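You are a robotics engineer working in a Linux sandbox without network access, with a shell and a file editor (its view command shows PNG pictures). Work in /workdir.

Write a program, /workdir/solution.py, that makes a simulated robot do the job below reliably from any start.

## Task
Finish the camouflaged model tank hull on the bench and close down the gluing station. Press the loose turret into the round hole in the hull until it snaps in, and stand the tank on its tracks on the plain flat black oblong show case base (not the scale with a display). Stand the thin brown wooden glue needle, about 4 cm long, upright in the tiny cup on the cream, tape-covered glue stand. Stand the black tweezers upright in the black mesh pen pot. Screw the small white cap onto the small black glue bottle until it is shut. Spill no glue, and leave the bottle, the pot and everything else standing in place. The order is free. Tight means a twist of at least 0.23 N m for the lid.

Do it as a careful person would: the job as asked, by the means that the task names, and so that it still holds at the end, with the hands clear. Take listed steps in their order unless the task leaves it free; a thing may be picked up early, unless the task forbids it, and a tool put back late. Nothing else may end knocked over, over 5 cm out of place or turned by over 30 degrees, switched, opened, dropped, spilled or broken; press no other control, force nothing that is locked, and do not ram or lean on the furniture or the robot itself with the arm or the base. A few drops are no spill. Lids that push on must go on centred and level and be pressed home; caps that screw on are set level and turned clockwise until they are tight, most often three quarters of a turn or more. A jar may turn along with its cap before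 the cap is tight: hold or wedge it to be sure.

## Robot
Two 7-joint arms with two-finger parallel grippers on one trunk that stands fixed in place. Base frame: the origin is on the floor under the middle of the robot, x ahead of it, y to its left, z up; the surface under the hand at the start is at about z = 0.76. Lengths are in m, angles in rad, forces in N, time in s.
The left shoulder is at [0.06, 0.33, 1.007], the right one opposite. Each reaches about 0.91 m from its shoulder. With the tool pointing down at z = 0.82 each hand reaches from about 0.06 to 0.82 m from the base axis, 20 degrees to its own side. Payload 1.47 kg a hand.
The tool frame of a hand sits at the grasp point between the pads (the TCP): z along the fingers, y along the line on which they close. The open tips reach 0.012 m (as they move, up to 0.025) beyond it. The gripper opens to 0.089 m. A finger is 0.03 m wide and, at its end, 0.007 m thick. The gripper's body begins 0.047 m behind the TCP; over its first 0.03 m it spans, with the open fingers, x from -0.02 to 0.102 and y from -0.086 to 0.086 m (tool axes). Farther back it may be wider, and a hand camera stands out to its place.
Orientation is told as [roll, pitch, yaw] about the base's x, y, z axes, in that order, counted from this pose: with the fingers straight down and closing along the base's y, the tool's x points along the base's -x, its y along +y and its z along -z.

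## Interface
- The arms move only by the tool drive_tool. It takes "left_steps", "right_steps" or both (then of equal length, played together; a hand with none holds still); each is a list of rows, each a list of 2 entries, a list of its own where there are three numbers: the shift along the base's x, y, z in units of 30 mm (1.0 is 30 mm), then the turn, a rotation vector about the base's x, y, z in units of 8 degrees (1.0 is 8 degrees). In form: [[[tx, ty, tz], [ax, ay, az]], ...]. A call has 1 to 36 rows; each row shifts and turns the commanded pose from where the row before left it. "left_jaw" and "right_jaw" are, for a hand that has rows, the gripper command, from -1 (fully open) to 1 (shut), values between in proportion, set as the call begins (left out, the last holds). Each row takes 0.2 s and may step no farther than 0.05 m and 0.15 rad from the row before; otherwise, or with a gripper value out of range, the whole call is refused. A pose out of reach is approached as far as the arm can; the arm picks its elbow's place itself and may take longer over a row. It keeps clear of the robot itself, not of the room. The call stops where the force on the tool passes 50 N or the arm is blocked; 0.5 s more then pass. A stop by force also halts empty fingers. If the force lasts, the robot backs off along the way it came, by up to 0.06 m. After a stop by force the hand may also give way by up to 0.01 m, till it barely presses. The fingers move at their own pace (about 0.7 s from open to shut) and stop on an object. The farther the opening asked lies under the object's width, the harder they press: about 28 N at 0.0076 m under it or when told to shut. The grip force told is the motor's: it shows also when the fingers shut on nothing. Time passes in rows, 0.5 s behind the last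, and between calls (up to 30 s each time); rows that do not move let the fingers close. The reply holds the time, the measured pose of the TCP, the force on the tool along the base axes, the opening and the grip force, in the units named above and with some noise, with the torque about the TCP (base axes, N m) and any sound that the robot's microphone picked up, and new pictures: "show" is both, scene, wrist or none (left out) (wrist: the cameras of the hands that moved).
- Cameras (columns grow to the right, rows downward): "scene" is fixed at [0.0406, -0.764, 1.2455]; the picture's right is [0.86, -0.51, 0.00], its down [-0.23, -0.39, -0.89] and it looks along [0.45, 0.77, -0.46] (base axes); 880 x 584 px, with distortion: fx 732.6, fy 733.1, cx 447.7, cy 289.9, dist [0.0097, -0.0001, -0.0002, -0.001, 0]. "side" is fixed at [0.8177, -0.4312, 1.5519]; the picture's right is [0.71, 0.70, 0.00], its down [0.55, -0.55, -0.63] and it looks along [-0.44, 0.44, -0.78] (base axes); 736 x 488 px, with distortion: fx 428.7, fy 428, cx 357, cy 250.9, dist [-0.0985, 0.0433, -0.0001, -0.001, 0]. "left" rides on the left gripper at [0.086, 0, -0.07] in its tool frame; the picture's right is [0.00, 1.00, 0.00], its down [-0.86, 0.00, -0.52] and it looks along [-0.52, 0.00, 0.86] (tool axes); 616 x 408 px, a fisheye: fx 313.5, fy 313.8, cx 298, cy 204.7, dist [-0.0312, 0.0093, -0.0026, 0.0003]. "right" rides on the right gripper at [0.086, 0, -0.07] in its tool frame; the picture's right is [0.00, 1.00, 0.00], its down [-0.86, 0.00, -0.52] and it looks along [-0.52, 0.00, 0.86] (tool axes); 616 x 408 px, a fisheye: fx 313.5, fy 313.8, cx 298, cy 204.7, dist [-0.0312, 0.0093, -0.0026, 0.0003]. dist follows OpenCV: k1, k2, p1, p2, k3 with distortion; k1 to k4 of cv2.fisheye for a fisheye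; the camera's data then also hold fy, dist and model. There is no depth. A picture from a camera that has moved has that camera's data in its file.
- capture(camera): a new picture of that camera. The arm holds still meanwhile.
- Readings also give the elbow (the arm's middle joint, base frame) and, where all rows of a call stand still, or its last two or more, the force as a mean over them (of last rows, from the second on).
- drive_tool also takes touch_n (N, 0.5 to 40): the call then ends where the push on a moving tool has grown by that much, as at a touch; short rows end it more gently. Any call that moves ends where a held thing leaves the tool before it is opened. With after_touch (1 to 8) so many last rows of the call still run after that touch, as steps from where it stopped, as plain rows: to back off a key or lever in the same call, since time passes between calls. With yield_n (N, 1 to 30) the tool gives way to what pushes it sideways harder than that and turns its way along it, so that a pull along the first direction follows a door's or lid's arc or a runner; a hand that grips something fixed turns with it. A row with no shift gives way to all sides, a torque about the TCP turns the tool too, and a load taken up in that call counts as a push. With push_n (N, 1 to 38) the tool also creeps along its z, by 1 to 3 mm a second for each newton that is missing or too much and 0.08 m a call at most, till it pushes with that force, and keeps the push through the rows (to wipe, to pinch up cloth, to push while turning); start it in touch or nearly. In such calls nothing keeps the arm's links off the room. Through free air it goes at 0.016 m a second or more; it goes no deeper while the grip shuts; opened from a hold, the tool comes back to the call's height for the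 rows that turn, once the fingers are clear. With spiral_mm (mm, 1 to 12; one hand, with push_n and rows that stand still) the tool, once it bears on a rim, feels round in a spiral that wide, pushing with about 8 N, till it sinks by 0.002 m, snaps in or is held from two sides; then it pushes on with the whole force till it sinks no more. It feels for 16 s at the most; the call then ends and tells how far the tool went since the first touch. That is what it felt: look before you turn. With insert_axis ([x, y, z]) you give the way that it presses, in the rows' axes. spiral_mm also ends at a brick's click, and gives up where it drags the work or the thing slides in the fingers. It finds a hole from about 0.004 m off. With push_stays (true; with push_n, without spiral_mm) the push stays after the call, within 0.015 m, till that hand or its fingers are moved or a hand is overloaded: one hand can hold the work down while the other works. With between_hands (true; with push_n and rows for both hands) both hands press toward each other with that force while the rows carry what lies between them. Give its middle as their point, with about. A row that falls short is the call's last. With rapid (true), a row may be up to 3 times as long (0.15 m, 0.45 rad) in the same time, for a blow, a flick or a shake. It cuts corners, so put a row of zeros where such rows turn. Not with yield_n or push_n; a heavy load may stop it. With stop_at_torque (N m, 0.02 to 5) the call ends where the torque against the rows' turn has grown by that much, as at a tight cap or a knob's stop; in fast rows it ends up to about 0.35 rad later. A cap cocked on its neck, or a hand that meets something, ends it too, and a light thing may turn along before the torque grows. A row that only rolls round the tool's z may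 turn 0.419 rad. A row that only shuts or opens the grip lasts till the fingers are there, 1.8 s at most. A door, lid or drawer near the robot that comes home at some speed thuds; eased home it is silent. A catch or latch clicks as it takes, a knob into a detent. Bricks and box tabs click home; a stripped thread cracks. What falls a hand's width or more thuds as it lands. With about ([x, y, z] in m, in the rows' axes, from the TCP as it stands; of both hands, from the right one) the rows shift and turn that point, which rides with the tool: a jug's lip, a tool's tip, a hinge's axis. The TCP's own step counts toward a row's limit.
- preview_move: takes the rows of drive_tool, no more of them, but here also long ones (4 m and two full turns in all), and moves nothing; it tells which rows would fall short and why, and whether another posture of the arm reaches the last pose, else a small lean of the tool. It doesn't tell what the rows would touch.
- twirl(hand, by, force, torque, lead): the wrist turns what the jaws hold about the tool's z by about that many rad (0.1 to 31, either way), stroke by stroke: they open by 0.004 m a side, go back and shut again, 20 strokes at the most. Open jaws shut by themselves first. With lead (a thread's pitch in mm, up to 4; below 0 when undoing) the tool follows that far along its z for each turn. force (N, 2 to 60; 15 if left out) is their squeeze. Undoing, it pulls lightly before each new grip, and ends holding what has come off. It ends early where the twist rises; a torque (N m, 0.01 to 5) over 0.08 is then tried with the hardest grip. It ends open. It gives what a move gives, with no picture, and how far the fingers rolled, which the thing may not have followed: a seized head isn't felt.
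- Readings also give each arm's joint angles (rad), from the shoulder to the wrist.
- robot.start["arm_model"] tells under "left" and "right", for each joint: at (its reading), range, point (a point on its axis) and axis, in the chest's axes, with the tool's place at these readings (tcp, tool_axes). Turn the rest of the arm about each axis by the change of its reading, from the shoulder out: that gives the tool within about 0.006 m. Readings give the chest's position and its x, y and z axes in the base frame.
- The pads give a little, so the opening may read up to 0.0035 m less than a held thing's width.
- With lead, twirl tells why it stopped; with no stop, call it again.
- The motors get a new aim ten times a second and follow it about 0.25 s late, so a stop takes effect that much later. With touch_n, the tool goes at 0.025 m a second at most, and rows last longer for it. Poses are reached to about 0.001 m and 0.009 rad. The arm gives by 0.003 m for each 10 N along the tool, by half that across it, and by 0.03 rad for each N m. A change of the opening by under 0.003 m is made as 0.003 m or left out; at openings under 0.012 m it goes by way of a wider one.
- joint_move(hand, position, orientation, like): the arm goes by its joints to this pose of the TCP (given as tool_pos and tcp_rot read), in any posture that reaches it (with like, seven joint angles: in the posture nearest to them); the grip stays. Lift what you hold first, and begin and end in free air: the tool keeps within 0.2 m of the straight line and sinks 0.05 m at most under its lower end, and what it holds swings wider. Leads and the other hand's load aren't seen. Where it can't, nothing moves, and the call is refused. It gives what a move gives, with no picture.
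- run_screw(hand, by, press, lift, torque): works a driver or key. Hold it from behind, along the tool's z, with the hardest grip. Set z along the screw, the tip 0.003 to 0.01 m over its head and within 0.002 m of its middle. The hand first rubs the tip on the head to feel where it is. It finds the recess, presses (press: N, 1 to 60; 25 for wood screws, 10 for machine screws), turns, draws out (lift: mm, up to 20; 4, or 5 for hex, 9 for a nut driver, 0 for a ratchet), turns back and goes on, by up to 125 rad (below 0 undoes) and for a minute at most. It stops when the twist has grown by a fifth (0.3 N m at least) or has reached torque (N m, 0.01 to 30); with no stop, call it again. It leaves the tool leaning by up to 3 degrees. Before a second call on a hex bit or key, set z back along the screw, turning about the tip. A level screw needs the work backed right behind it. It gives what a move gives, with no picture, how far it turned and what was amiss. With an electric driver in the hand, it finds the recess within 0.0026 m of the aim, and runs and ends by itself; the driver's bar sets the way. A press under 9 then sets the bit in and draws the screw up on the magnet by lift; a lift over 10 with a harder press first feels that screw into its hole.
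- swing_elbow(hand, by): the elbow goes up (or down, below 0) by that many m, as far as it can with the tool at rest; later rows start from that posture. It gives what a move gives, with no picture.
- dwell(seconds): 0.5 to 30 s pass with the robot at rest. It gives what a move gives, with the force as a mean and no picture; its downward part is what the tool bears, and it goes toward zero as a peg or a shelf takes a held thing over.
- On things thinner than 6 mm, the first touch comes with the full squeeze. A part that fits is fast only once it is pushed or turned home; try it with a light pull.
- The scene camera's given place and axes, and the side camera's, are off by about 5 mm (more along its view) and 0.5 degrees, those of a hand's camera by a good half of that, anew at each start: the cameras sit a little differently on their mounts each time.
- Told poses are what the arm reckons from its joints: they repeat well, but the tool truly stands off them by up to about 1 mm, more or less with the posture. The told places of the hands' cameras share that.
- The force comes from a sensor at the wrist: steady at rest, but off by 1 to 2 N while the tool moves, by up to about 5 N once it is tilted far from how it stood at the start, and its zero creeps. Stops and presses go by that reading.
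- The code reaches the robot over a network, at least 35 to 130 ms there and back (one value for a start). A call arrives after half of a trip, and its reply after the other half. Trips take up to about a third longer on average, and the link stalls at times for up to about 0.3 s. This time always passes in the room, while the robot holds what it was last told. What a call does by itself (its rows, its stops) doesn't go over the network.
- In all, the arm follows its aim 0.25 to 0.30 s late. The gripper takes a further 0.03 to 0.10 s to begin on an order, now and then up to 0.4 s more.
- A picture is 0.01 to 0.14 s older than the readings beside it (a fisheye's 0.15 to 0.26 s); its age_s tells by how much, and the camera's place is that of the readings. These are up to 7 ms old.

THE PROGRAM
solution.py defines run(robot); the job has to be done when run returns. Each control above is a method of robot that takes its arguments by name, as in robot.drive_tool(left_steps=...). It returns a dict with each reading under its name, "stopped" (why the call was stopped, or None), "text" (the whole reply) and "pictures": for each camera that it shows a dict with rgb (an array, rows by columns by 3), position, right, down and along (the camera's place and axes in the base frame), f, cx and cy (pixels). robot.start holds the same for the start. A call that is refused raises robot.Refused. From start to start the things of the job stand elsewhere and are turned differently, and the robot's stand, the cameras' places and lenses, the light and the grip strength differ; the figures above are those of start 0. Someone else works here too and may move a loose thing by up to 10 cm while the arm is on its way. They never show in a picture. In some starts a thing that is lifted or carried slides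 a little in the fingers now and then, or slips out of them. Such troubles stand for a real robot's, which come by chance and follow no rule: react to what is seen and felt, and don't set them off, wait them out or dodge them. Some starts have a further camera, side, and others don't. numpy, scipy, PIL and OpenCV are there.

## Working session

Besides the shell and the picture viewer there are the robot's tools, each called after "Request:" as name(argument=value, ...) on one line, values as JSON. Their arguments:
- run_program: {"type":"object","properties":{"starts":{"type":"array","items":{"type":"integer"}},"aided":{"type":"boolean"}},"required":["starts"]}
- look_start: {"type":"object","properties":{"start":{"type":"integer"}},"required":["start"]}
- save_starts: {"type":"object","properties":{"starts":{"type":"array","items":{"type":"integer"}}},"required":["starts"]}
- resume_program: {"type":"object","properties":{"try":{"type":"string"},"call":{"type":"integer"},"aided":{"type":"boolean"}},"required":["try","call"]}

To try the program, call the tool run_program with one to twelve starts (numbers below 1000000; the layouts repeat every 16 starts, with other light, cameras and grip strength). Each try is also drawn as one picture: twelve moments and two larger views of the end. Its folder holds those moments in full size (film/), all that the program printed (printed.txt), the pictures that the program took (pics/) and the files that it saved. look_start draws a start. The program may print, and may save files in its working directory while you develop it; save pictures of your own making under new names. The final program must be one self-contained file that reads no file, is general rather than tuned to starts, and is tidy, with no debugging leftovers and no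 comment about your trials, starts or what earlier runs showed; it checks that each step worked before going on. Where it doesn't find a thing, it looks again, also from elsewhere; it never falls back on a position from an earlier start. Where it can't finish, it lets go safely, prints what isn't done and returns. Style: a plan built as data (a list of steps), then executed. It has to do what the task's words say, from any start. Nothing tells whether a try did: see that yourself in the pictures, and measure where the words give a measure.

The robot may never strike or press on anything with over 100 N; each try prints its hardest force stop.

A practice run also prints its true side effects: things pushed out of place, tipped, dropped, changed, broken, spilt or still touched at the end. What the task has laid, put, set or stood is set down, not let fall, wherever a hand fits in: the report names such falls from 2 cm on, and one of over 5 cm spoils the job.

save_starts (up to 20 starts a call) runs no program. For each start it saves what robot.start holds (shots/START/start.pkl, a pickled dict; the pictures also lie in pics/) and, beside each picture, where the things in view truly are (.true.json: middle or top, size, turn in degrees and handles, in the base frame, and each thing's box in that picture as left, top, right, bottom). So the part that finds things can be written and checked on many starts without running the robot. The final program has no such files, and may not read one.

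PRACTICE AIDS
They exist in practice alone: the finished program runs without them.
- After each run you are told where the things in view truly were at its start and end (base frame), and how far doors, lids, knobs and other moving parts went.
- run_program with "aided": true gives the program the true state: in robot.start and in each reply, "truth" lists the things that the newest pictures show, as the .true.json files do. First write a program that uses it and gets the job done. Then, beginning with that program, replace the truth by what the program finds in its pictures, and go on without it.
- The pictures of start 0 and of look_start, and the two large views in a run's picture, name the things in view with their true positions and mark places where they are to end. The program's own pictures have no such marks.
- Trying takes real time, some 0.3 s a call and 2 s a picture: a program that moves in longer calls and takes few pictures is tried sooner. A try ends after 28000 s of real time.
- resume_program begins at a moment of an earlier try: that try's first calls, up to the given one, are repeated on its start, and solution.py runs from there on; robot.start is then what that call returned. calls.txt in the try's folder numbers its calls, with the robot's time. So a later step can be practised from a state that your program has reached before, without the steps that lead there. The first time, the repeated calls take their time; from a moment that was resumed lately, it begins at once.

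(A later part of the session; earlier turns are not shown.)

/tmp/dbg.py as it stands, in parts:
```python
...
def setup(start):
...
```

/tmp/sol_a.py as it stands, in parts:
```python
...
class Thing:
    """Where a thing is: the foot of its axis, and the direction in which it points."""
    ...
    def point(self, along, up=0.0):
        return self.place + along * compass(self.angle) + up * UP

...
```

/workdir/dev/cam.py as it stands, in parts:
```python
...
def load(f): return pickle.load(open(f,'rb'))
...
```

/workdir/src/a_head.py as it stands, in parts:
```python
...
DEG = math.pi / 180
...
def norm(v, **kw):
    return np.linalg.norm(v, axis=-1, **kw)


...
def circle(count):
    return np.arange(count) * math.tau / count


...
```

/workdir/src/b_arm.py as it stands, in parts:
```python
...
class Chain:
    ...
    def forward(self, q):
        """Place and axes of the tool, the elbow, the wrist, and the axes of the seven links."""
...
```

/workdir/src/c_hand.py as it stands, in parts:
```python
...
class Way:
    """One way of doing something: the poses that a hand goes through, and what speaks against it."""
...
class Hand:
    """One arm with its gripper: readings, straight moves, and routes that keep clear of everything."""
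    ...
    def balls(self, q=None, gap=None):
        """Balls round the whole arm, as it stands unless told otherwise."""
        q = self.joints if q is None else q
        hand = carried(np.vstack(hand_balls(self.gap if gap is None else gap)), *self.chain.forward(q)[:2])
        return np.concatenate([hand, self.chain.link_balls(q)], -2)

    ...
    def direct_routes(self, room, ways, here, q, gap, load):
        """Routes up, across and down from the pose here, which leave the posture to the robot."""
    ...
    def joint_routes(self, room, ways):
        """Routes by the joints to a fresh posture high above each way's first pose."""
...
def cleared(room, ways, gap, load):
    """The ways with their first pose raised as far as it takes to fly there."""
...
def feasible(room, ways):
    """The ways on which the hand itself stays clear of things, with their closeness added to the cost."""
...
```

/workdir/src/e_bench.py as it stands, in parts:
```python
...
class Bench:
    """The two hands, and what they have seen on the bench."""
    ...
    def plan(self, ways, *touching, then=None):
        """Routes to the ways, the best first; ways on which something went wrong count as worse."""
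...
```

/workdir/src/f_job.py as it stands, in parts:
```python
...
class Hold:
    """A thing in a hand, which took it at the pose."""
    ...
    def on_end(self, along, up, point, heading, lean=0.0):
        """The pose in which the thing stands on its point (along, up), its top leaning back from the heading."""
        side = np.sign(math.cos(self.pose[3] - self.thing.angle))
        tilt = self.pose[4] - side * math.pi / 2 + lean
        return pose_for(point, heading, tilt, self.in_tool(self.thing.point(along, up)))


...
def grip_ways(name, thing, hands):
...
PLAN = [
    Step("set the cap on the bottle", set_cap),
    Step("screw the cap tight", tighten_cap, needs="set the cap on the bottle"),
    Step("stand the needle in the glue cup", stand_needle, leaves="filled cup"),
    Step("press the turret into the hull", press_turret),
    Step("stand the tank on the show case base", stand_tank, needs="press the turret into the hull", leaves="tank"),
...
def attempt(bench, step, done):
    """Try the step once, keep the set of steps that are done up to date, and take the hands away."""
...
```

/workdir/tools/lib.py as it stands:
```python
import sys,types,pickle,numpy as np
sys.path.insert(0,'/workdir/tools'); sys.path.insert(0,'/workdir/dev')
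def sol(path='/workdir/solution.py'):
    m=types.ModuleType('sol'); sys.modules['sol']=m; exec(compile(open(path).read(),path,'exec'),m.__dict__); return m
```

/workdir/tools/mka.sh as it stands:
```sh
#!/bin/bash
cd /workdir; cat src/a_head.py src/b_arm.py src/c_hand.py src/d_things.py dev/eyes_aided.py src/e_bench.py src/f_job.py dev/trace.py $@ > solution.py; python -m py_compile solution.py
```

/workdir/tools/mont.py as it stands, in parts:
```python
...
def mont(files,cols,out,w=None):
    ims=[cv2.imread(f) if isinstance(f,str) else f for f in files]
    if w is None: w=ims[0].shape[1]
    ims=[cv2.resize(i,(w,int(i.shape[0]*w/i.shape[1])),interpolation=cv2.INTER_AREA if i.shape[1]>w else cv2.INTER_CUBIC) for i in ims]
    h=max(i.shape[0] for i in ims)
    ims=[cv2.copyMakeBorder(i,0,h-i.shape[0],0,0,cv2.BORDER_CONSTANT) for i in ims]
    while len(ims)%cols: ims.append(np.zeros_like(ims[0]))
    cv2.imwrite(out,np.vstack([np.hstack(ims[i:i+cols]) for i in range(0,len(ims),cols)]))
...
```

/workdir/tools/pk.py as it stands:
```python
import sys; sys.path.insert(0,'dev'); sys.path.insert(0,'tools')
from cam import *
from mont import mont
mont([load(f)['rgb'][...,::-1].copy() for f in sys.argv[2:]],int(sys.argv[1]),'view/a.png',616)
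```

```bash
cd /workdir; tools/mka.sh; cat tools/fake.py; cat > /tmp/t1.py <<'EOF'
import sys; sys.path.insert(0,'/workdir/tools')
from dbg import *
import pickle
np.set_printoptions(precision=3,suppress=True,linewidth=160)
m,b=setup(5); L,R=b.hands
d=pickle.load(open('/workdir/runs/031_start5/012_v.pkl','rb'))['state']
R.readings.update(d)
name='needle'; target='cup'
def placings(hand, hold, cup):
    return [m.Way(hand, [hold.on_end(0.0175, 0.001, cup.point(0, up), heading) for up in (m.CUP_DEPTH + 0.015, 0.002)], 0.0135) for heading in m.circle(24)]
def onward(route):
    hand, pose = route.way.hand, route.way.poses[-1]
    hold, room = m.Hold(name, b.things[name], pose), b.room(name)
    ways = placings(hand, hold, b.things[target])
    ways = m.feasible(b.room(name, target), m.cleared(room, ways, hold.width, hold.balls))
    return min((route.cost for route in hand.direct_routes(room, ways, pose, route.trail[-1], hold.width, hold.balls)),default=20.0)
rs=b.plan(m.grip_ways(name,b.things[name],[R]),name,then=onward)
for r in rs[:6]:
    print(r.cost,r.way.cost,np.array(r.legs),r.trail[0],r.trail[36 if r.legs else 12],r.trail[-1],sep='\n'); print()
for h in b.hands:
  for w in m.grip_ways(name,b.things[name],[h]):
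    w1=m.cleared(b.room(),[w],h.gap,h.load); w2=m.feasible(b.room(name),w1); r=h.joint_routes(b.room(),w2)
    print(h.side,w.poses[-1],len(w1),[x.cost for x in w2],[round(x.cost,1) for x in r])
EOF
python /tmp/t1.py
```

```text
import pickle,sys,json,glob,copy,numpy as np
from scipy.spatial.transform import Rotation as Rot
class Fake:
    class Refused(Exception): pass
    def __init__(s,G,start,verbose=True):
        s.G=G; s.start=pickle.load(open(f'shots/{start}/start.pkl','rb')); s.v=verbose
        T={}
        for f in glob.glob(f'shots/{start}/pics/*.true.json'):
            for t in json.load(open(f))['things']: T[t['name'],'top' in t]=t
        s.start['truth']=list(T.values())
        s.ch={h:G['Chain'](s.start['arm_model'][h],s.start['chest position']) for h in('left','right')}
        s.q={h:np.array(s.start[h+'_joint angles']) for h in s.ch}; s.gap={h:0.0888 for h in s.ch}; s.t=0; s.calls=0; s.log=[]
    def rep(s,stopped=None):
        r={'stopped':stopped,'time_s':s.t,'text':''}; s.calls+=1
        for h in s.ch:
            p,R=s.ch[h].forward(s.q[h])[:2]
            r.update({h+'_tool_pos':p.tolist(),h+'_tcp_rot':Rot.from_matrix(R@np.diag([-1.,1,-1])).as_euler('xyz').tolist(),h+'_joint angles':s.q[h].tolist(),h+'_finger_gap':s.gap[h],h+'_wrist_force':[0,0,0],h+'_moment':[0,0,0]})
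        return r
    def drive_tool(s,**k):
        for h in s.ch:
            if h+'_jaw' in k: s.gap[h]=0.0444*(1-k[h+'_jaw'])
            if h+'_steps' in k:
                p,R=s.ch[h].forward(s.q[h])[:2]; path=[]; ab=np.array(k.get('about',[0.,0,0]))
                for a,b in k[h+'_steps']:
                    assert np.linalg.norm(a)*0.03<=0.05 and np.linalg.norm(b)*np.radians(8)<=0.15,(a,b)
                    D=Rot.from_rotvec(np.array(b)*np.radians(8)).as_matrix(); p=p+np.array(a)*0.03+ab-D@ab; ab=D@ab; R=D@R
                    path.append([*p,np.arctan2(R[0,1],-R[1,1]),np.arctan2(R[2,0],-R[2,2])])
                tr,miss=s.ch[h].follow(s.q[h],np.array(path+path[-1:]*2)); s.q[h]=tr[-1]; s.t+=0.2*len(path)+0.6
                if s.v and len(path)>3: print('   drive',h,len(path),np.round(path[-1],3),np.round(tr[-1],2),'leeway',s.ch[h].leeway(tr).min().round(2))
        return s.rep('touch' if 'touch_n' in k and False else None)
    def joint_move(s,hand,position,orientation,like):
        s.q[hand]=np.array(like); s.t+=2; s.log.append((hand,like))
        if s.v: print('   jmove',hand,np.round(position,3),np.round(like,2))
        return s.rep()
    def capture(s,camera): return {'pictures':{camera:{}},'truth':[]}
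if __name__=='__main__':
    import os; G={'__name__':'sol'}; import types; m=types.ModuleType('sol'); sys.modules['sol']=m; G=m.__dict__; exec(compile(open('solution.py').read(),'solution.py','exec'),G)
    f=Fake(G,int(sys.argv[1])); os.makedirs('/tmp/fk',exist_ok=True); os.chdir('/tmp/fk'); G['run'](f)
   reach () left [0.3  0.44 1.12] [225.  31.] ->  cost 0.0 cpu 0.1 t 3
   reach () right [ 0.3  -0.44  1.12] [135.  31.] ->  cost 0.0 cpu 0.1 t 6
13.53053939924213
7.47394292500052
[[ 0.38   0.046  0.844 -1.575  0.544]
 [ 0.285  0.175  0.826 -0.     0.541]
 [ 0.285  0.175  0.826 -0.     0.541]]
[ 0.792  0.599  0.264  1.591 -0.409  1.476  2.767]
[ 0.885  0.455  0.466  1.984 -1.018  0.882  2.028]
[ 1.072  0.594  0.346  1.962 -1.382  1.045  2.382]

left [0.297 0.175 0.785 0.    1.1  ] 1 [np.float64(3.2428180531446533)] []
left [0.299 0.175 0.786 0.    0.995] 1 [np.float64(5.189568910148459)] []
left [0.303 0.175 0.788 0.    0.855] 1 [np.float64(7.47394292500052)] []
right [0.297 0.175 0.785 0.    1.1  ] 1 [np.float64(3.2428180531446533)] []
right [0.299 0.175 0.786 0.    0.995] 1 [np.float64(5.189568910148459)] []
right [0.303 0.175 0.788 0.    0.855] 1 [np.float64(7.47394292500052)] [np.float64(11.3), np.float64(11.4)]
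```

```bash
cd /workdir; python - <<'EOF'
import pickle
d=pickle.load(open('shots/5/start.pkl','rb'))
open('dev/resume_base.py','w').write('''
ARM_MODEL=%r
def resumed(robot):
    st=dict(robot.start); st['arm_model']=ARM_MODEL
    class P:
        start=st; Refused=robot.Refused
        def __getattr__(s,n): return getattr(robot,n)
    return P()
'''%(d['arm_model'],))
EOF
cat > dev/e21.py <<'EOF'

def _t2():
    d0=Hand.drive
    def drive(self,rows,gap=None,**o):
        q0=self.joints; p0=self.pose
        pv=self.robot.preview_move(**{f"{self.side}_steps":[[(row[:3] / 0.03).tolist(), (row[3:] / (8 * DEG)).tolist()] for row in np.asarray(rows, float)]})
        print('PREVIEW',len(rows),{k:v for k,v in pv.items() if k not in('truth','pictures')})
        r=d0(self,rows,gap,**o)
        print('   ',np.round(p0,3),np.round(q0,2),'->',np.round(self.pose,3),np.round(self.joints,2))
        if any('out of reach' in k for k in r):
            print(r['text'][:1500]); print([(k,r[k]) for k in r if 'reach' in k])
        return r
    Hand.drive=drive
    t0=Hand.travel
    def travel(self,room,route):
        print('ROUTE',route.cost,np.round(route.legs,3),np.round(route.trail[::12],2),sep='\n'); return t0(self,room,route)
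    Hand.travel=travel
def run(robot):
    robot=resumed(robot)
    s=pickle.load(open('/workdir/runs/031_start5/012_v.pkl','rb'))['state'] if 0 else None
    robot.start.update(STATE)
    bench = Bench(robot)
    bench.things={n:Thing(np.array(p),a) for n,(p,a) in THINGS.items()}
    _t2()
    Bench.inspect=lambda *a:None
    attempt(bench,PLAN[2],set())
EOF
python - <<'EOF'
import sys; sys.path.insert(0,'/workdir/tools')
from dbg import *
import pickle
m,b=setup(5)
s=pickle.load(open('runs/031_start5/012_v.pkl','rb'))['state']; s.pop('truth')
b.things.pop('cap'); b.things['bottle'].place[:2]=[0.484,-0.092]
open('dev/e21.py','a').write('STATE=%r\nTHINGS=%r\n'%({k:v for k,v in s.items() if k.startswith(('left_','right_','chest','time'))},{n:(t.place.tolist(),float(t.angle)) for n,t in b.things.items()}))
EOF
tools/mka.sh dev/resume_base.py dev/e21.py
```

```text
   reach () left [0.3  0.44 1.12] [225.  31.] ->  cost 0.0 cpu 0.1 t 3
   reach () right [ 0.3  -0.44  1.12] [135.  31.] ->  cost 0.0 cpu 0.1 t 6
```

Request:
resume_program(try="031_start5", call=94, aided=true)

```text
start 5: the program ran to its end; ended at 187 s after 21 calls; force stops 0; side effects: none; picture: runs/034_start5/film.png
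truly, at the start (base frame, m): model tank hull middle [0.396, 0.101, 0.771], turned -95.0 degrees; case top [0.312, 0.234, 0.772], turned -99.0 degrees; glue needle middle [0.323, 0.175, 0.762], turned -90.0 degrees; glue cup top [0.381, 0.009, 0.779], turned -90.0 degrees; black tweezers middle [0.314, -0.24, 0.764], turned -115.0 degrees; pen pot top [0.637, -0.186, 0.764], turned 156.0 degrees; lens glue bottle middle [0.479, -0.094, 0.796], turned 20.0 degrees; show case middle [0.312, 0.234, 0.766], turned -99.0 degrees; model stowage box middle [0.455, 0.08, 0.761], turned 20.0 degrees; foil snippet middle [0.466, 0.058, 0.76], its own corners [[0.458, 0.067, 0.76], [0.456, 0.051, 0.76], [0.474, 0.049, 0.76], [0.476, 0.065, 0.76]], 100% lying open; foil snippet middle [0.465, 0.038, 0.76], its own corners [[0.455, 0.042, 0.76], [0.457, 0.03, 0.76], [0.475, 0.034, 0.76], [0.473, 0.046, 0.76]], 100% lying open; foil offcut middle [0.508, 0.051, 0.76], its own corners [[0.48, 0.091, 0.76], [0.489, 0.007, 0.76], [0.533, 0.011, 0.76], [0.535, 0.097, 0.76]], 100% lying open; model road wheel middle [0.426, 0.022, 0.762], turned -69.0 degrees; taped glue stand middle [0.377, 0.011, 0.779], turned -97.0 degrees; rolled tape scrap middle [0.412, 0.016, 0.762], turned 7.0 degrees; holographic foil sheet middle [0.395, -0.091, 0.76], its own corners [[0.332, -0.065, 0.76], [0.349, -0.142, 0.765], [0.458, -0.118, 0.76], [0.441, -0.04, 0.76]], 100% lying open
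truly, at the end (base frame, m): model tank hull middle [0.396, 0.101, 0.771], turned -95.0 degrees; case top [0.312, 0.234, 0.772], turned -99.0 degrees; glue needle middle [0.323, 0.175, 0.762], turned -90.0 degrees; glue cup top [0.381, 0.009, 0.779], turned -90.0 degrees; black tweezers middle [0.314, -0.24, 0.764], turned -115.0 degrees; pen pot top [0.637, -0.186, 0.764], turned 156.0 degrees; lens glue bottle middle [0.484, -0.091, 0.796], turned 11.0 degrees; curing box start button middle [0.545, -0.44, 0.867], slid to -0.0 (shut 0.0, open 0.004); nearly empty bag of model parts middle [0.375, 0.404, 0.765]; curing box power switch middle [0.545, -0.315, 0.866], turned to 8.0 degrees (shut 8.0, open -8.0); curing box cord middle [0.417, -0.574, 0.775]; show case middle [0.312, 0.234, 0.766], turned -99.0 degrees; black tweezers leaf middle [0.321, -0.234, 0.764], turned to -0.0 degrees (shut 0.0, open 2.0); dusting brush middle [0.512, 0.395, 0.765], turned -86.0 degrees; curing box middle [0.6, -0.38, 0.812], turned -90.0 degrees; curing box drawer middle [0.549, -0.38, 0.782], slid to 0.0 (shut 0.0, open 0.15)
truly, parts that move: curing box start button slides from 0 (shut) to 4 (open) mm: -0 at the start, -0 to -0 on the way, -0 at the end; zero button slides from 0 (shut) to 4 (open) mm: -0 at the start, -0 to -0 on the way, -0 at the end; count button slides from 0 (shut) to 5 (open) mm: -0 at the start, -0 to -0 on the way, -0 at the end; curing box power switch turns from 8 (shut) to -8 (open) degrees: 8 at the start, 8 to 8 on the way, 8 at the end; black tweezers leaf turns from 0 (shut) to 2 (open) degrees: -0 at the start, -0 to -0 on the way, -0 at the end; curing box drawer slides from 0 (shut) to 150 (open) mm: 0 at the start, 0 to 0 on the way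, 0 at the end; fume fan switch turns from 8 (shut) to -8 (open) degrees: 8 at the start, 8 to 8 on the way, 8 at the end; fan rotor turns from 0 (shut) to 360 (open) degrees: 0 at the start, 0 to 0 on the way, 0 at the end
ment: [0.1, -0.01, 0.01]
left_finger_gap: 0.0888
left_gripper_force: 0.2
left_joint angles: [-0.728, -0.442, -0.058, 2.053, 0.37, 1.908, -2.297]
left_elbow: [-0.0001, 0.2811, 1.294]
right_tool_pos: [0.2854, 0.1746, 0.8258]
right_tcp_rot: [0.0, 0.541, -3.142]
right_wrist_force: [0.2, 0.1, -0.1]
right_moment: [0.02, 0.02, 0.01]
right_finger_gap: 0.0136
right_gripper_force: 0.1
right_joint angles: [2.199, 0.656, -0.967, 2.061, -0.007, 0.552, 1.381]
right_elbow: [-0.024, -0.141, 1.2209]
right hand out of reach, approached as far as the arm can: row 1 (row 1: the arm would meet the other arm; short by 0.006 m and 0.105 rad)
right joints allow a turn about the tool's z of: [0.698, 0.0]
chest position: [0.0003, -0.0, 1.0071]
chest axes: [[1.0, 0.0, 0.0], [0.0, 1.0, 0.0], [0.0, 0.0, 1.0]]
[('right hand out of reach, approached as far as the arm can', 'row 1 (row 1: the arm would meet the other arm; short by 0.006 m and 0.105 rad)')]
setback, stand the needle in the glue cup: the right arm was at the end of its reach
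PREVIEW 1 {'stopped': None, 'text': 'every row is in reach', 'every row is in reach': ''}
    [ 0.285  0.175  0.826 -0.     0.541] [ 2.2   0.66 -0.97  2.06 -0.01  0.55  1.38] -> [ 0.285  0.175  0.826 -0.     0.541] [ 2.2   0.66 -0.97  2.06 -0.01  0.55  1.38]
PREVIEW 2 {'stopped': None, 'text': 'every row is in reach', 'every row is in reach': ''}
    [ 0.285  0.175  0.826 -0.     0.541] [ 2.2   0.66 -0.97  2.06 -0.01  0.55  1.38] -> [0.285 0.175 0.896 0.003 0.541] [ 2.3   0.52 -1.09  2.02 -0.09  0.7   1.37]
ROUTE
2.4579491525014503
[]
[[-0.04 -0.47  0.    2.08 -0.41  1.9   2.26]
 [-0.04 -0.47  0.    2.08 -0.41  1.9   2.26]]
PREVIEW 3 {'stopped': None, 'text': 'every row is in reach', 'every row is in reach': ''}
    [0.285 0.175 0.896 0.003 0.541] [ 2.3   0.52 -1.09  2.02 -0.09  0.7   1.37] -> [0.285 0.175 1.    0.004 0.539] [ 2.44  0.38 -1.25  1.88 -0.18  0.95  1.34]
PREVIEW 1 {'stopped': None, 'text': 'every row is in reach', 'every row is in reach': ''}
    [ 0.3   -0.44   1.12  -2.359  0.541] [-0.07 -0.47  0.03  2.08 -0.4   1.89  2.26] -> [ 0.3   -0.44   1.12  -2.358  0.543] [-0.07 -0.47  0.03  2.08 -0.4   1.89  2.25]
   reach () right [ 0.3  -0.44  1.12] [225.  31.] ->  cost 0.0 cpu 0.1 t 185
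PREVIEW 1 {'stopped': None, 'text': 'every row is in reach', 'every row is in reach': ''}
    [ 0.3   -0.44   1.12  -2.358  0.543] [-0.07 -0.47  0.03  2.08 -0.4   1.89  2.25] -> [ 0.3   -0.44   1.12  -2.358  0.543] [-0.07 -0.47  0.03  2.08 -0.4   1.9   2.25]
```

```bash
cd /workdir; grep -v "^left_\|^right_\|^chest" runs/034_start5/printed.txt | cut -c1-700 | head -40
```

```text
ROUTE
13.53053939924213
[[ 0.38   0.046  0.844 -1.575  0.544]
 [ 0.285  0.175  0.826 -0.     0.541]
 [ 0.285  0.175  0.826 -0.     0.541]]
[[ 0.79  0.6   0.26  1.59 -0.41  1.48  2.77]
 [ 0.79  0.6   0.26  1.59 -0.41  1.48  2.77]
 [ 0.89  0.45  0.47  1.98 -1.02  0.88  2.03]
 [ 0.89  0.45  0.47  1.98 -1.02  0.88  2.03]
 [ 1.05  0.51  0.37  1.98 -1.33  1.06  2.31]
 [ 1.07  0.59  0.35  1.96 -1.38  1.04  2.38]]
PREVIEW 16 {'stopped': None, 'text': 'every row is in reach', 'every row is in reach': ''}
    [ 0.38   0.046  0.844 -1.575  0.544] [ 0.79  0.6   0.26  1.59 -0.41  1.48  2.77] -> [0.285 0.175 0.826 0.001 0.541] [ 2.2   0.66 -0.97  2.06 -0.01  0.55  1.38]
   reach ('needle',) right [0.2853 0.175  0.8257] [ 0. 31.] -> [0.3032 0.175  0.7877] [ 0. 49.] cost 7.5 cpu 0.3 t 172
PREVIEW 1 {'stopped': None, 'text': 'every row is in reach', 'every row is in reach': ''}
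    [0.285 0.175 0.826 0.001 0.541] [ 2.2   0.66 -0.97  2.06 -0.01  0.55  1.38] -> [ 0.285  0.175  0.826 -0.     0.541] [ 2.2   0.66 -0.97  2.06 -0.01  0.55  1.38]
PREVIEW 3 {'stopped': None, 'text': 'right hand would fall short: row 1, 2, 3 (row 1: the arm would meet the other arm; short by 0.006 m and 0.105 rad; another posture of the arm reaches the last pose)', 'right hand would fall short': 'row 1, 2, 3 (row 1: the arm would meet the other arm; short by 0.006 m and 0.105 rad; another posture of the arm reaches the last pose)'}
    [ 0.285  0.175  0.826 -0.     0.541] [ 2.2   0.66 -0.97  2.06 -0.01  0.55  1.38] -> [ 0.285  0.175  0.826 -0.     0.541] [ 2.2   0.66 -0.97  2.06 -0.01  0.55  1.38]
time_s: 174.4
right hand out of reach, approached as far as the arm can: row 1 (row 1: the arm would meet the other arm; short by 0.006 m and 0.105 rad)
right joints allow a turn about the tool's z of: [0.698, 0.0]
[('right hand out of reach, approached as far as the arm can', 'row 1 (row 1: the arm would meet the other arm; short by 0.006 m and 0.105 rad)')]
setback, stand the needle in the glue cup: the right arm was at the end of its reach
PREVIEW 1 {'stopped': None, 'text': 'every row is in reach', 'every row is in reach': ''}
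    [ 0.285  0.175  0.826 -0.     0.541] [ 2.2   0.66 -0.97  2.06 -0.01  0.55  1.38] -> [ 0.285  0.175  0.826 -0.     0.541] [ 2.2   0.66 -0.97  2.06 -0.01  0.55  1.38]
PREVIEW 2 {'stopped': None, 'text': 'every row is in reach', 'every row is in reach': ''}
    [ 0.285  0.175  0.826 -0.     0.541] [ 2.2   0.66 -0.97  2.06 -0.01  0.55  1.38] -> [0.285 0.175 0.896 0.003 0.541] [ 2.3   0.52 -1.09  2.02 -0.09  0.7   1.37]
ROUTE
2.4579491525014503
[]
[[-0.04 -0.47  0.    2.08 -0.41  1.9   2.26]
 [-0.04 -0.47  0.    2.08 -0.41  1.9   2.26]]
PREVIEW 3 {'stopped': None, 'text': 'every row is in reach', 'every row is in reach': ''}
    [0.285 0.175 0.896 0.003 0.541] [ 2.3   0.52 -1.09  2.02 -0.09  0.7   1.37] -> [0.285 0.175 1.    0.004 0.539] [ 2.44  0.38 -1.25  1.88 -0.18  0.95  1.34]
PREVIEW 1 {'stopped': None, 'text': 'every row is in reach', 'every row is in reach': ''}
    [ 0.3   -0.44   1.12  -2.359  0.541] [-0.07 -0.47  0.03  2.08 -0.4   1.89  2.26] -> [ 0.3   -0.44   1.12  -2.358  0.543] [-0.07 -0.47  0.03  2.08 -0.4   1.89  2.25]
   reach () right [ 0.3  -0.44  1.12] [225.  31.] ->  cost 0.0 cpu 0.1 t 185
PREVIEW 1 {'stopped': None, 'text': 'every row is in reach', 'every row is in reach': ''}
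    [ 0.3   -0.44   1.12  -2.358  0.543] [-0.07 -0.47  0.03  2.08 -0.4   1.89  2.25] -> [ 0.3   -0.44   1.12  -2.358  0.543] [-0.07 -0.47  0.03  2.08 -0.4   1.9   2.25]
```

```bash
cd /workdir; tools/mka.sh; cat > /tmp/t1.py <<'EOF'
import sys; sys.path.insert(0,'/workdir/tools')
from dbg import *
import pickle
np.set_printoptions(precision=3,suppress=True,linewidth=160)
m,b=setup(5); L,R=b.hands
print('left parked',L.joints)
def seg(p,q,a,c):
    t=np.linspace(0,1,40)[:,None]; A=p+t*(q-p); B=a+t*(c-a); return np.linalg.norm(A[:,None]-B,axis=-1).min()
def rep(ql,qr):
    A=R.balls(np.array(qr),0.0135); B=L.balls(np.array(ql),0.0888)
    D=np.linalg.norm(A[:,None,:3]-B[:,:3],axis=-1)-A[:,None,3]-B[:,3]; i,j=np.unravel_index(D.argmin(),D.shape)
    pl,_,el,wl,_=L.chain.forward(np.array(ql)); pr,_,er,wr,_=R.chain.forward(np.array(qr))
    Ls=[L.chain.shoulder-[0,0,0.27],L.chain.shoulder,el,wl,pl]; Rs=[R.chain.shoulder,er,wr,pr]
    print('gap %.3f'%D.min(),i,j,'wrist',wr,'elbow',er,'Lelbow',el); print(np.array([[seg(Rs[a],Rs[a+1],Ls[c],Ls[c+1]) for c in range(4)] for a in (1,2)]))
bad=[-0.728, -0.442, -0.058, 2.053, 0.37, 1.908, -2.297]
rep(bad,[0.89,0.45,0.47,1.98,-1.02,0.88,2.03]); rep(bad,[2.199, 0.656, -0.967, 2.061, -0.007, 0.552, 1.381])
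rep(L.joints,[1.21,0.586,0.3,1.974,-1.471,1.251,2.487])
for r in ('031_start2/013_v','031_start3/013_v','031_start2/014_held','032_start5/009_v','031_start6/013_v'):
    d=pickle.load(open(f'/workdir/runs/{r}.pkl','rb'))['state']; print(r,d['left_joint angles'],d['right_joint angles']); rep(d['left_joint angles'],d['right_joint angles'])
EOF
python /tmp/t1.py
```

```text
   reach () left [0.3  0.44 1.12] [225.  31.] ->  cost 0.0 cpu 0.1 t 3
   reach () right [ 0.3  -0.44  1.12] [135.  31.] ->  cost 0.0 cpu 0.1 t 6
left parked [ 0.344 -0.375 -0.717  1.87   0.012  2.044 -2.631]
gap 0.058 73 66 wrist [0.184 0.108 1.058] elbow [ 0.149 -0.183  1.251] Lelbow [0.    0.28  1.294]
[[0.259 0.251 0.345 0.357]
 [0.252 0.251 0.345 0.348]]
gap 0.061 73 66 wrist [0.146 0.1   1.03 ] elbow [-0.024 -0.141  1.221] Lelbow [0.    0.28  1.294]
[[0.246 0.242 0.339 0.384]
 [0.243 0.242 0.351 0.368]]
gap 0.049 73 66 wrist [0.107 0.127 0.988] elbow [ 0.118 -0.134  1.223] Lelbow [0.006 0.386 1.294]
[[0.208 0.209 0.414 0.391]
 [0.208 0.209 0.414 0.374]]
031_start2/013_v [-0.12, -0.527, -0.49, 2.068, 0.227, 1.829, -2.063] [0.941, 0.297, 0.339, 2.187, -0.993, 0.759, 2.035]
gap 0.105 73 66 wrist [0.186 0.056 1.054] elbow [ 0.125 -0.212  1.273] Lelbow [-0.049  0.342  1.284]
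[[0.305 0.305 0.436 0.406]
 [0.297 0.298 0.436 0.396]]
031_start3/013_v [-0.724, -0.443, -0.059, 2.056, 0.37, 1.904, -2.299] [1.115, 0.26, 0.267, 2.224, -0.915, 0.784, 2.077]
gap 0.089 73 66 wrist [0.141 0.058 1.056] elbow [ 0.103 -0.212  1.277] Lelbow [-0.     0.28   1.294]
[[0.288 0.278 0.355 0.418]
 [0.269 0.276 0.355 0.406]]
031_start2/014_held [-0.12, -0.527, -0.49, 2.068, 0.227, 1.829, -2.063] [0.372, 0.227, 0.141, 2.108, 0.407, 1.086, 0.791]
gap 0.426 58 66 wrist [ 0.426 -0.129  1.101] elbow [ 0.166 -0.281  1.281] Lelbow [-0.049  0.342  1.284]
[[0.594 0.594 0.65  0.583]
 [0.511 0.533 0.688 0.559]]
032_start5/009_v [0.529, -0.452, -0.831, 1.876, -0.035, 2.042, -2.538] [1.248, 0.408, 0.058, 2.005, -0.848, 0.768, 1.939]
gap 0.061 73 66 wrist [0.181 0.104 1.052] elbow [ 0.11  -0.173  1.255] Lelbow [-0.003  0.412  1.286]
[[0.26  0.26  0.428 0.363]
 [0.255 0.255 0.428 0.354]]
031_start6/013_v [-0.728, -0.447, -0.061, 2.058, 0.372, 1.904, -2.295] [0.918, 0.298, 0.201, 2.068, -0.658, 1.075, 2.311]
gap 0.169 73 66 wrist [0.256 0.054 1.084] elbow [ 0.134 -0.216  1.272] Lelbow [-0.001  0.28   1.294]
[[0.347 0.337 0.4   0.39 ]
 [0.347 0.337 0.401 0.39 ]]
```

```bash
cd /workdir; python tools/pk.py 3 runs/031_start6/00[0-7]_v.pkl; cat tools/mont.py
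```

```text
import sys,cv2,numpy as np
def mont(files,cols,out,w=None):
    ims=[cv2.imread(f) if isinstance(f,str) else f for f in files]
    if w is None: w=ims[0].shape[1]
    ims=[cv2.resize(i,(w,int(i.shape[0]*w/i.shape[1])),interpolation=cv2.INTER_AREA if i.shape[1]>w else cv2.INTER_CUBIC) for i in ims]
    h=max(i.shape[0] for i in ims)
    ims=[cv2.copyMakeBorder(i,0,h-i.shape[0],0,0,cv2.BORDER_CONSTANT) for i in ims]
    while len(ims)%cols: ims.append(np.zeros_like(ims[0]))
    cv2.imwrite(out,np.vstack([np.hstack(ims[i:i+cols]) for i in range(0,len(ims),cols)]))
if __name__=='__main__':
    mont(sys.argv[4:],int(sys.argv[2]),sys.argv[1],int(sys.argv[3]) or None)
```

View /workdir/view/a.png

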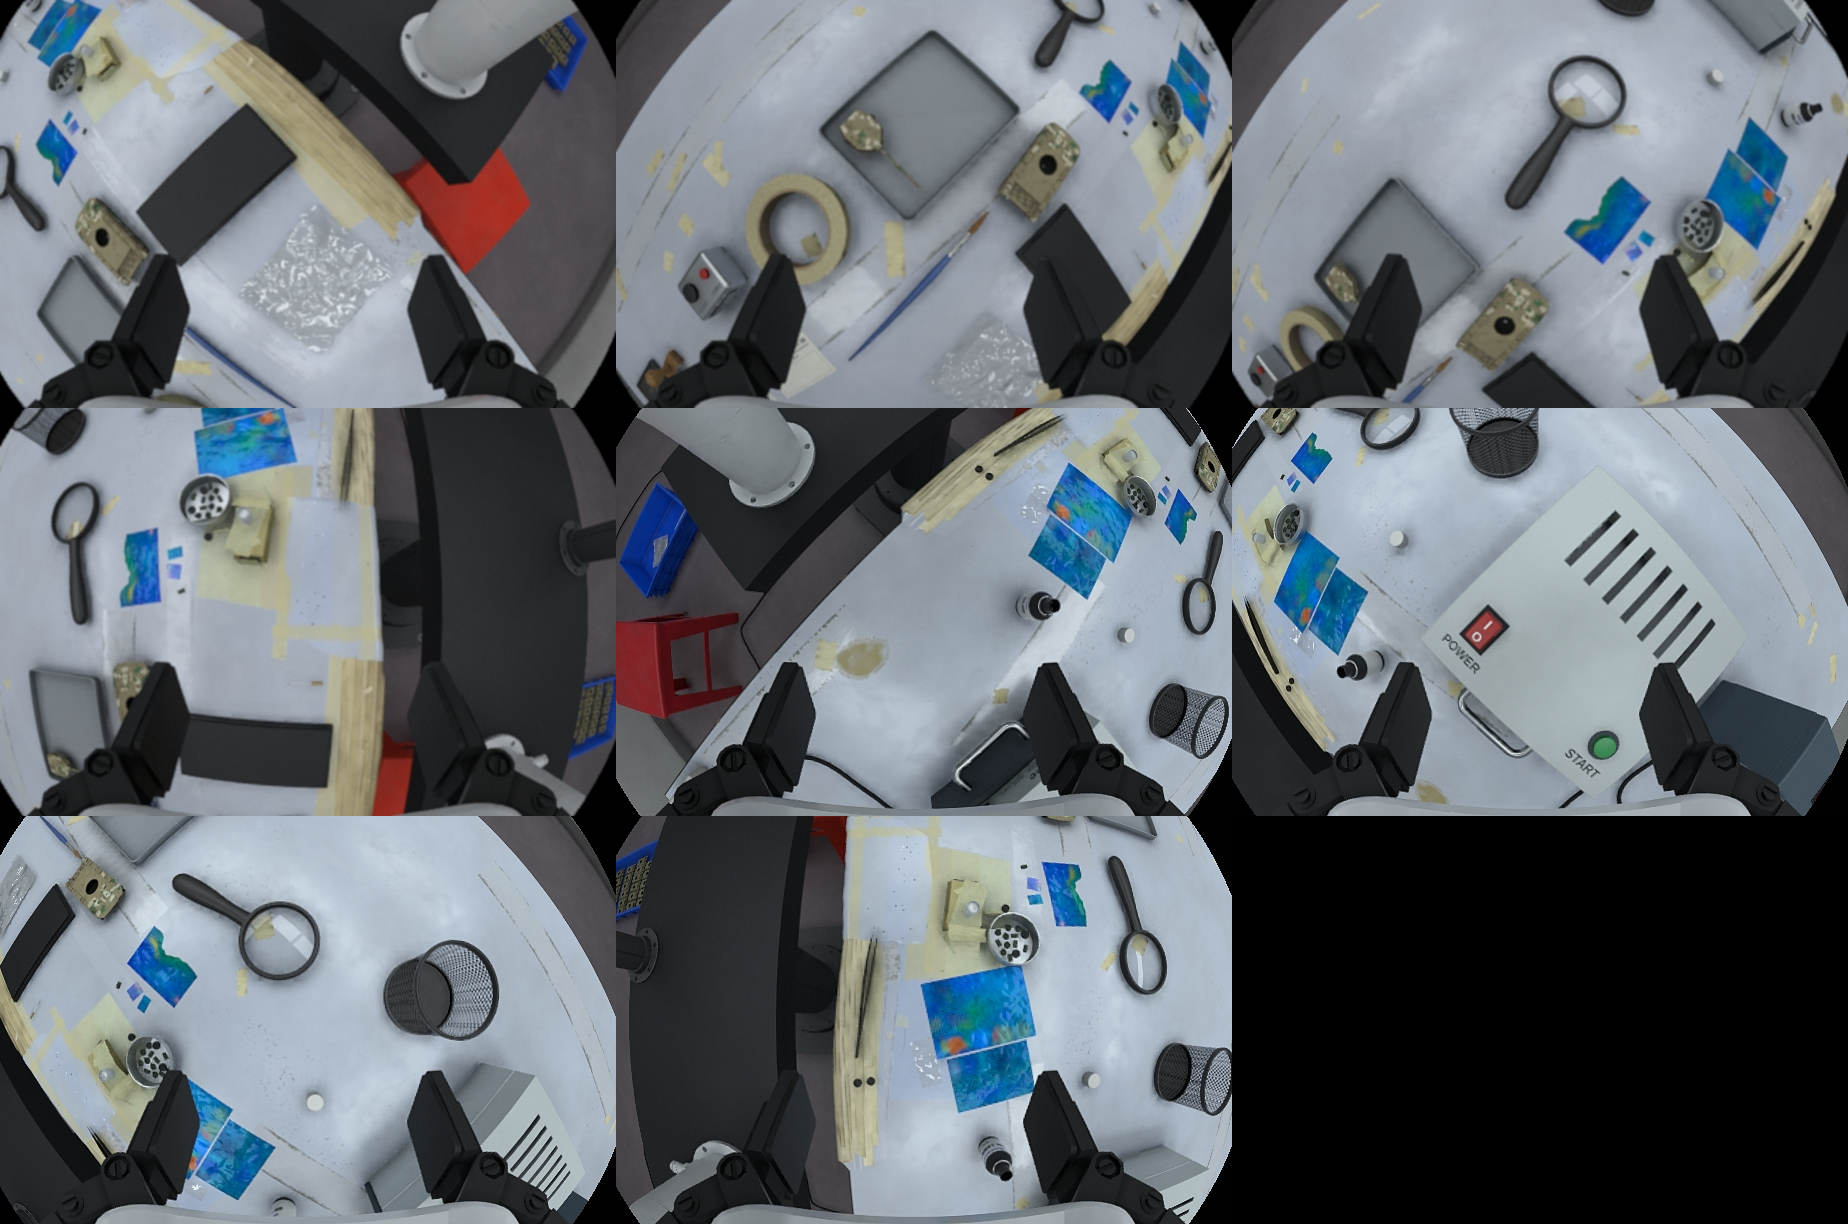

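```bash
cd /workdir; python tools/pk.py 4 $(ls runs/031_start2/0*_v.pkl | tail -n +9 | head -16)
```

```text
(no output)
```

View /workdir/view/a.png

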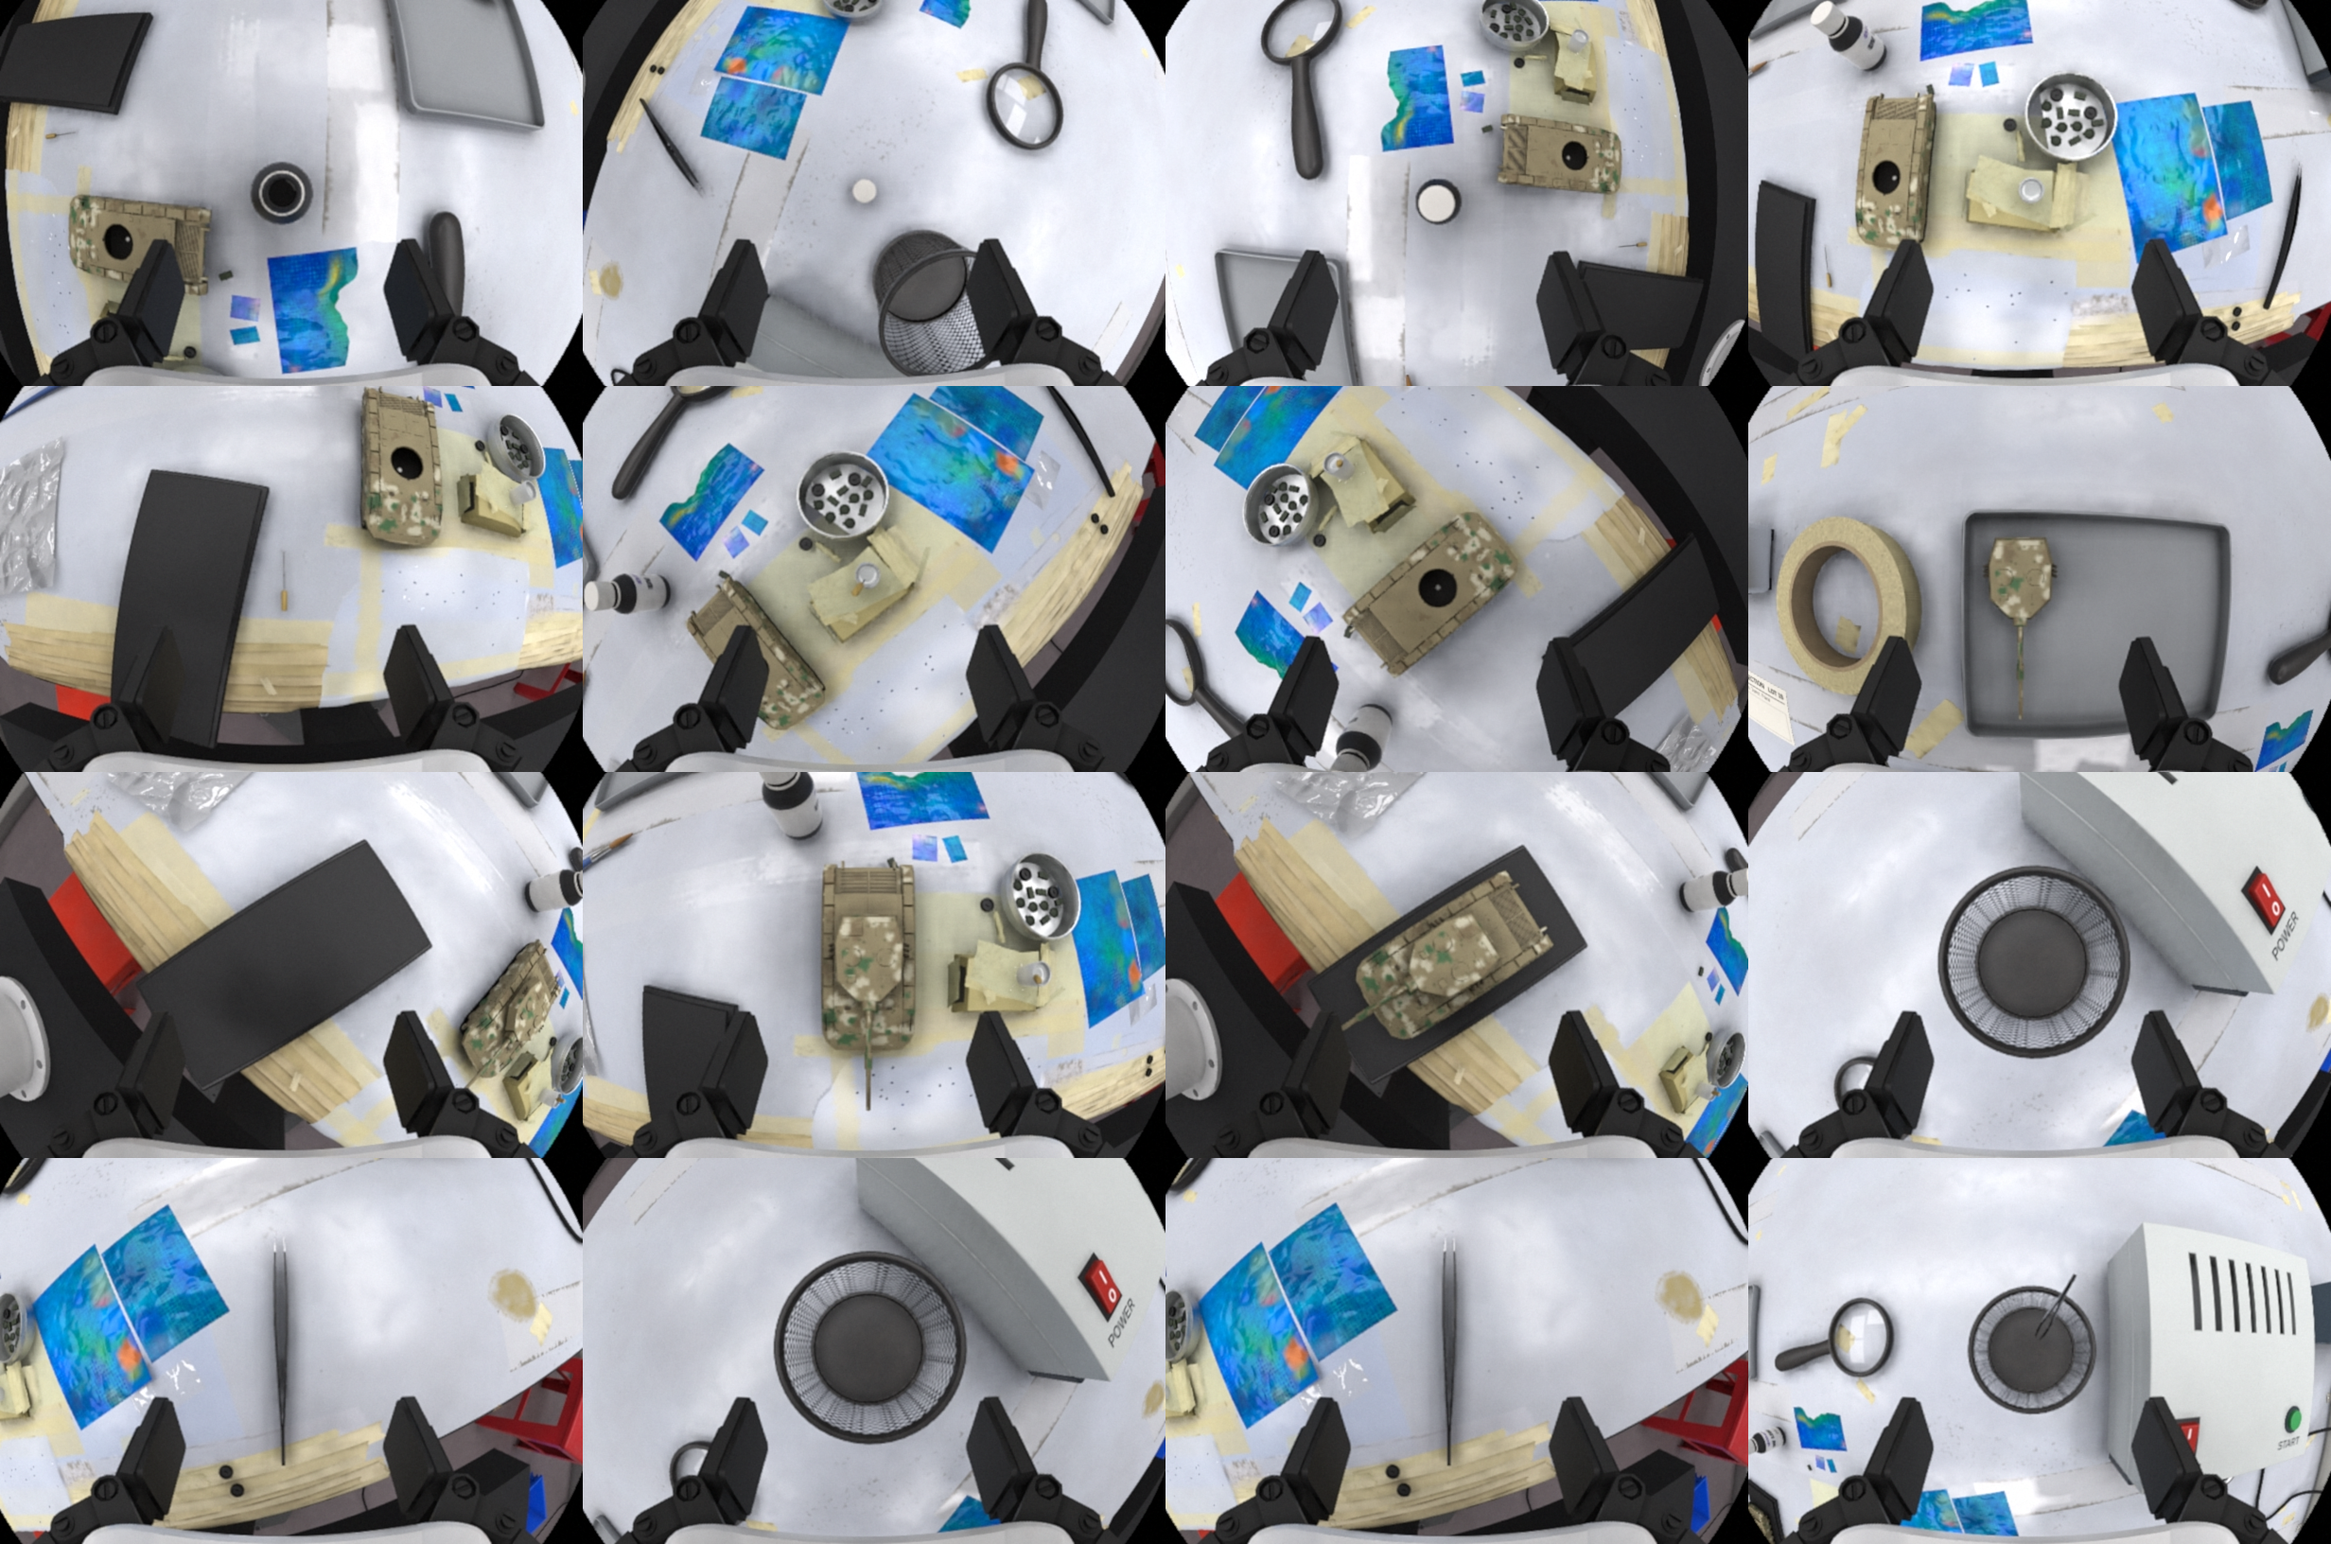

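```bash
cd /workdir; cat > /tmp/t2.py <<'EOF'
import sys,glob; sys.path.insert(0,'dev'); sys.path.insert(0,'tools')
from cam import *
from mont import mont
ims=[]
for r in ('031_start2','031_start6'):
    P=[load(f) for f in sorted(glob.glob(f'runs/{r}/00[0-7]_v.pkl'))]
    for side in ('left','right'):
        m=np.max([p['rgb'] for p in P if p['side']==side],0)
        im=(255*(m[235:408,60:540]/255.)**0.5).astype(np.uint8)
        ims.append(cv2.resize(im,None,fx=2,fy=2,interpolation=cv2.INTER_CUBIC)[...,::-1].copy())
        print(r,side,[p['state'][side+'_finger_gap'] for p in P if p['side']==side])
mont(ims,2,'view/a.png')
print(np.load('view/calL.npy'),np.load('view/calR.npy'))
EOF
python /tmp/t2.py; ls runs/00[23]_start0 | head -60 | tr '\n' ' '
```

```text
031_start2 left [0.0887, 0.0887, 0.0887, 0.0887]
031_start2 right [0.0887, 0.0887, 0.0887, 0.0887]
031_start6 left [0.0888, 0.0888, 0.0888, 0.0888]
031_start6 right [0.0888, 0.0888, 0.0888, 0.0888]
[-3.69187998e-05  1.17051626e-03 -2.82035859e-04 -2.21488226e-03
  2.03208775e-03  5.21286243e-03  7.59518909e-01] [ 0.00266065 -0.00215211  0.00686885 -0.00337143 -0.00108134 -0.00405163
  0.75940835]
runs/002_start0: 000_turret.pkl 001_turret2.pkl 002_turret3.pkl 003_hull.pkl 004_hull2.pkl 005_needle.pkl 006_needle2.pkl 007_cup.pkl 008_cup2.pkl 009_tweez.pkl 010_lid.pkl 011_bottle.pkl 012_sc1.pkl 013_pot.pkl 014_jaw.pkl 015_jaw.pkl 016_jaw.pkl 017_jaw.pkl 018_jaw.pkl 019_jaw.pkl 020_jaw.pkl 021_jaw.pkl 022_jaw.pkl 023_jaw.pkl calls.txt film film.png pics printed.txt solution.py  runs/003_start0: 000_calL.pkl 001_calL.pkl 002_calL.pkl 003_calL.pkl 004_calL.pkl 005_calL.pkl 006_calL.pkl 007_calL.pkl 008_calL.pkl 009_calR.pkl 010_calR.pkl 011_calR.pkl 012_calR.pkl 013_calR.pkl 014_calR.pkl 015_calR.pkl 016_calR.pkl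 017_calR.pkl calls.txt film film.png pics printed.txt solution.py 
```

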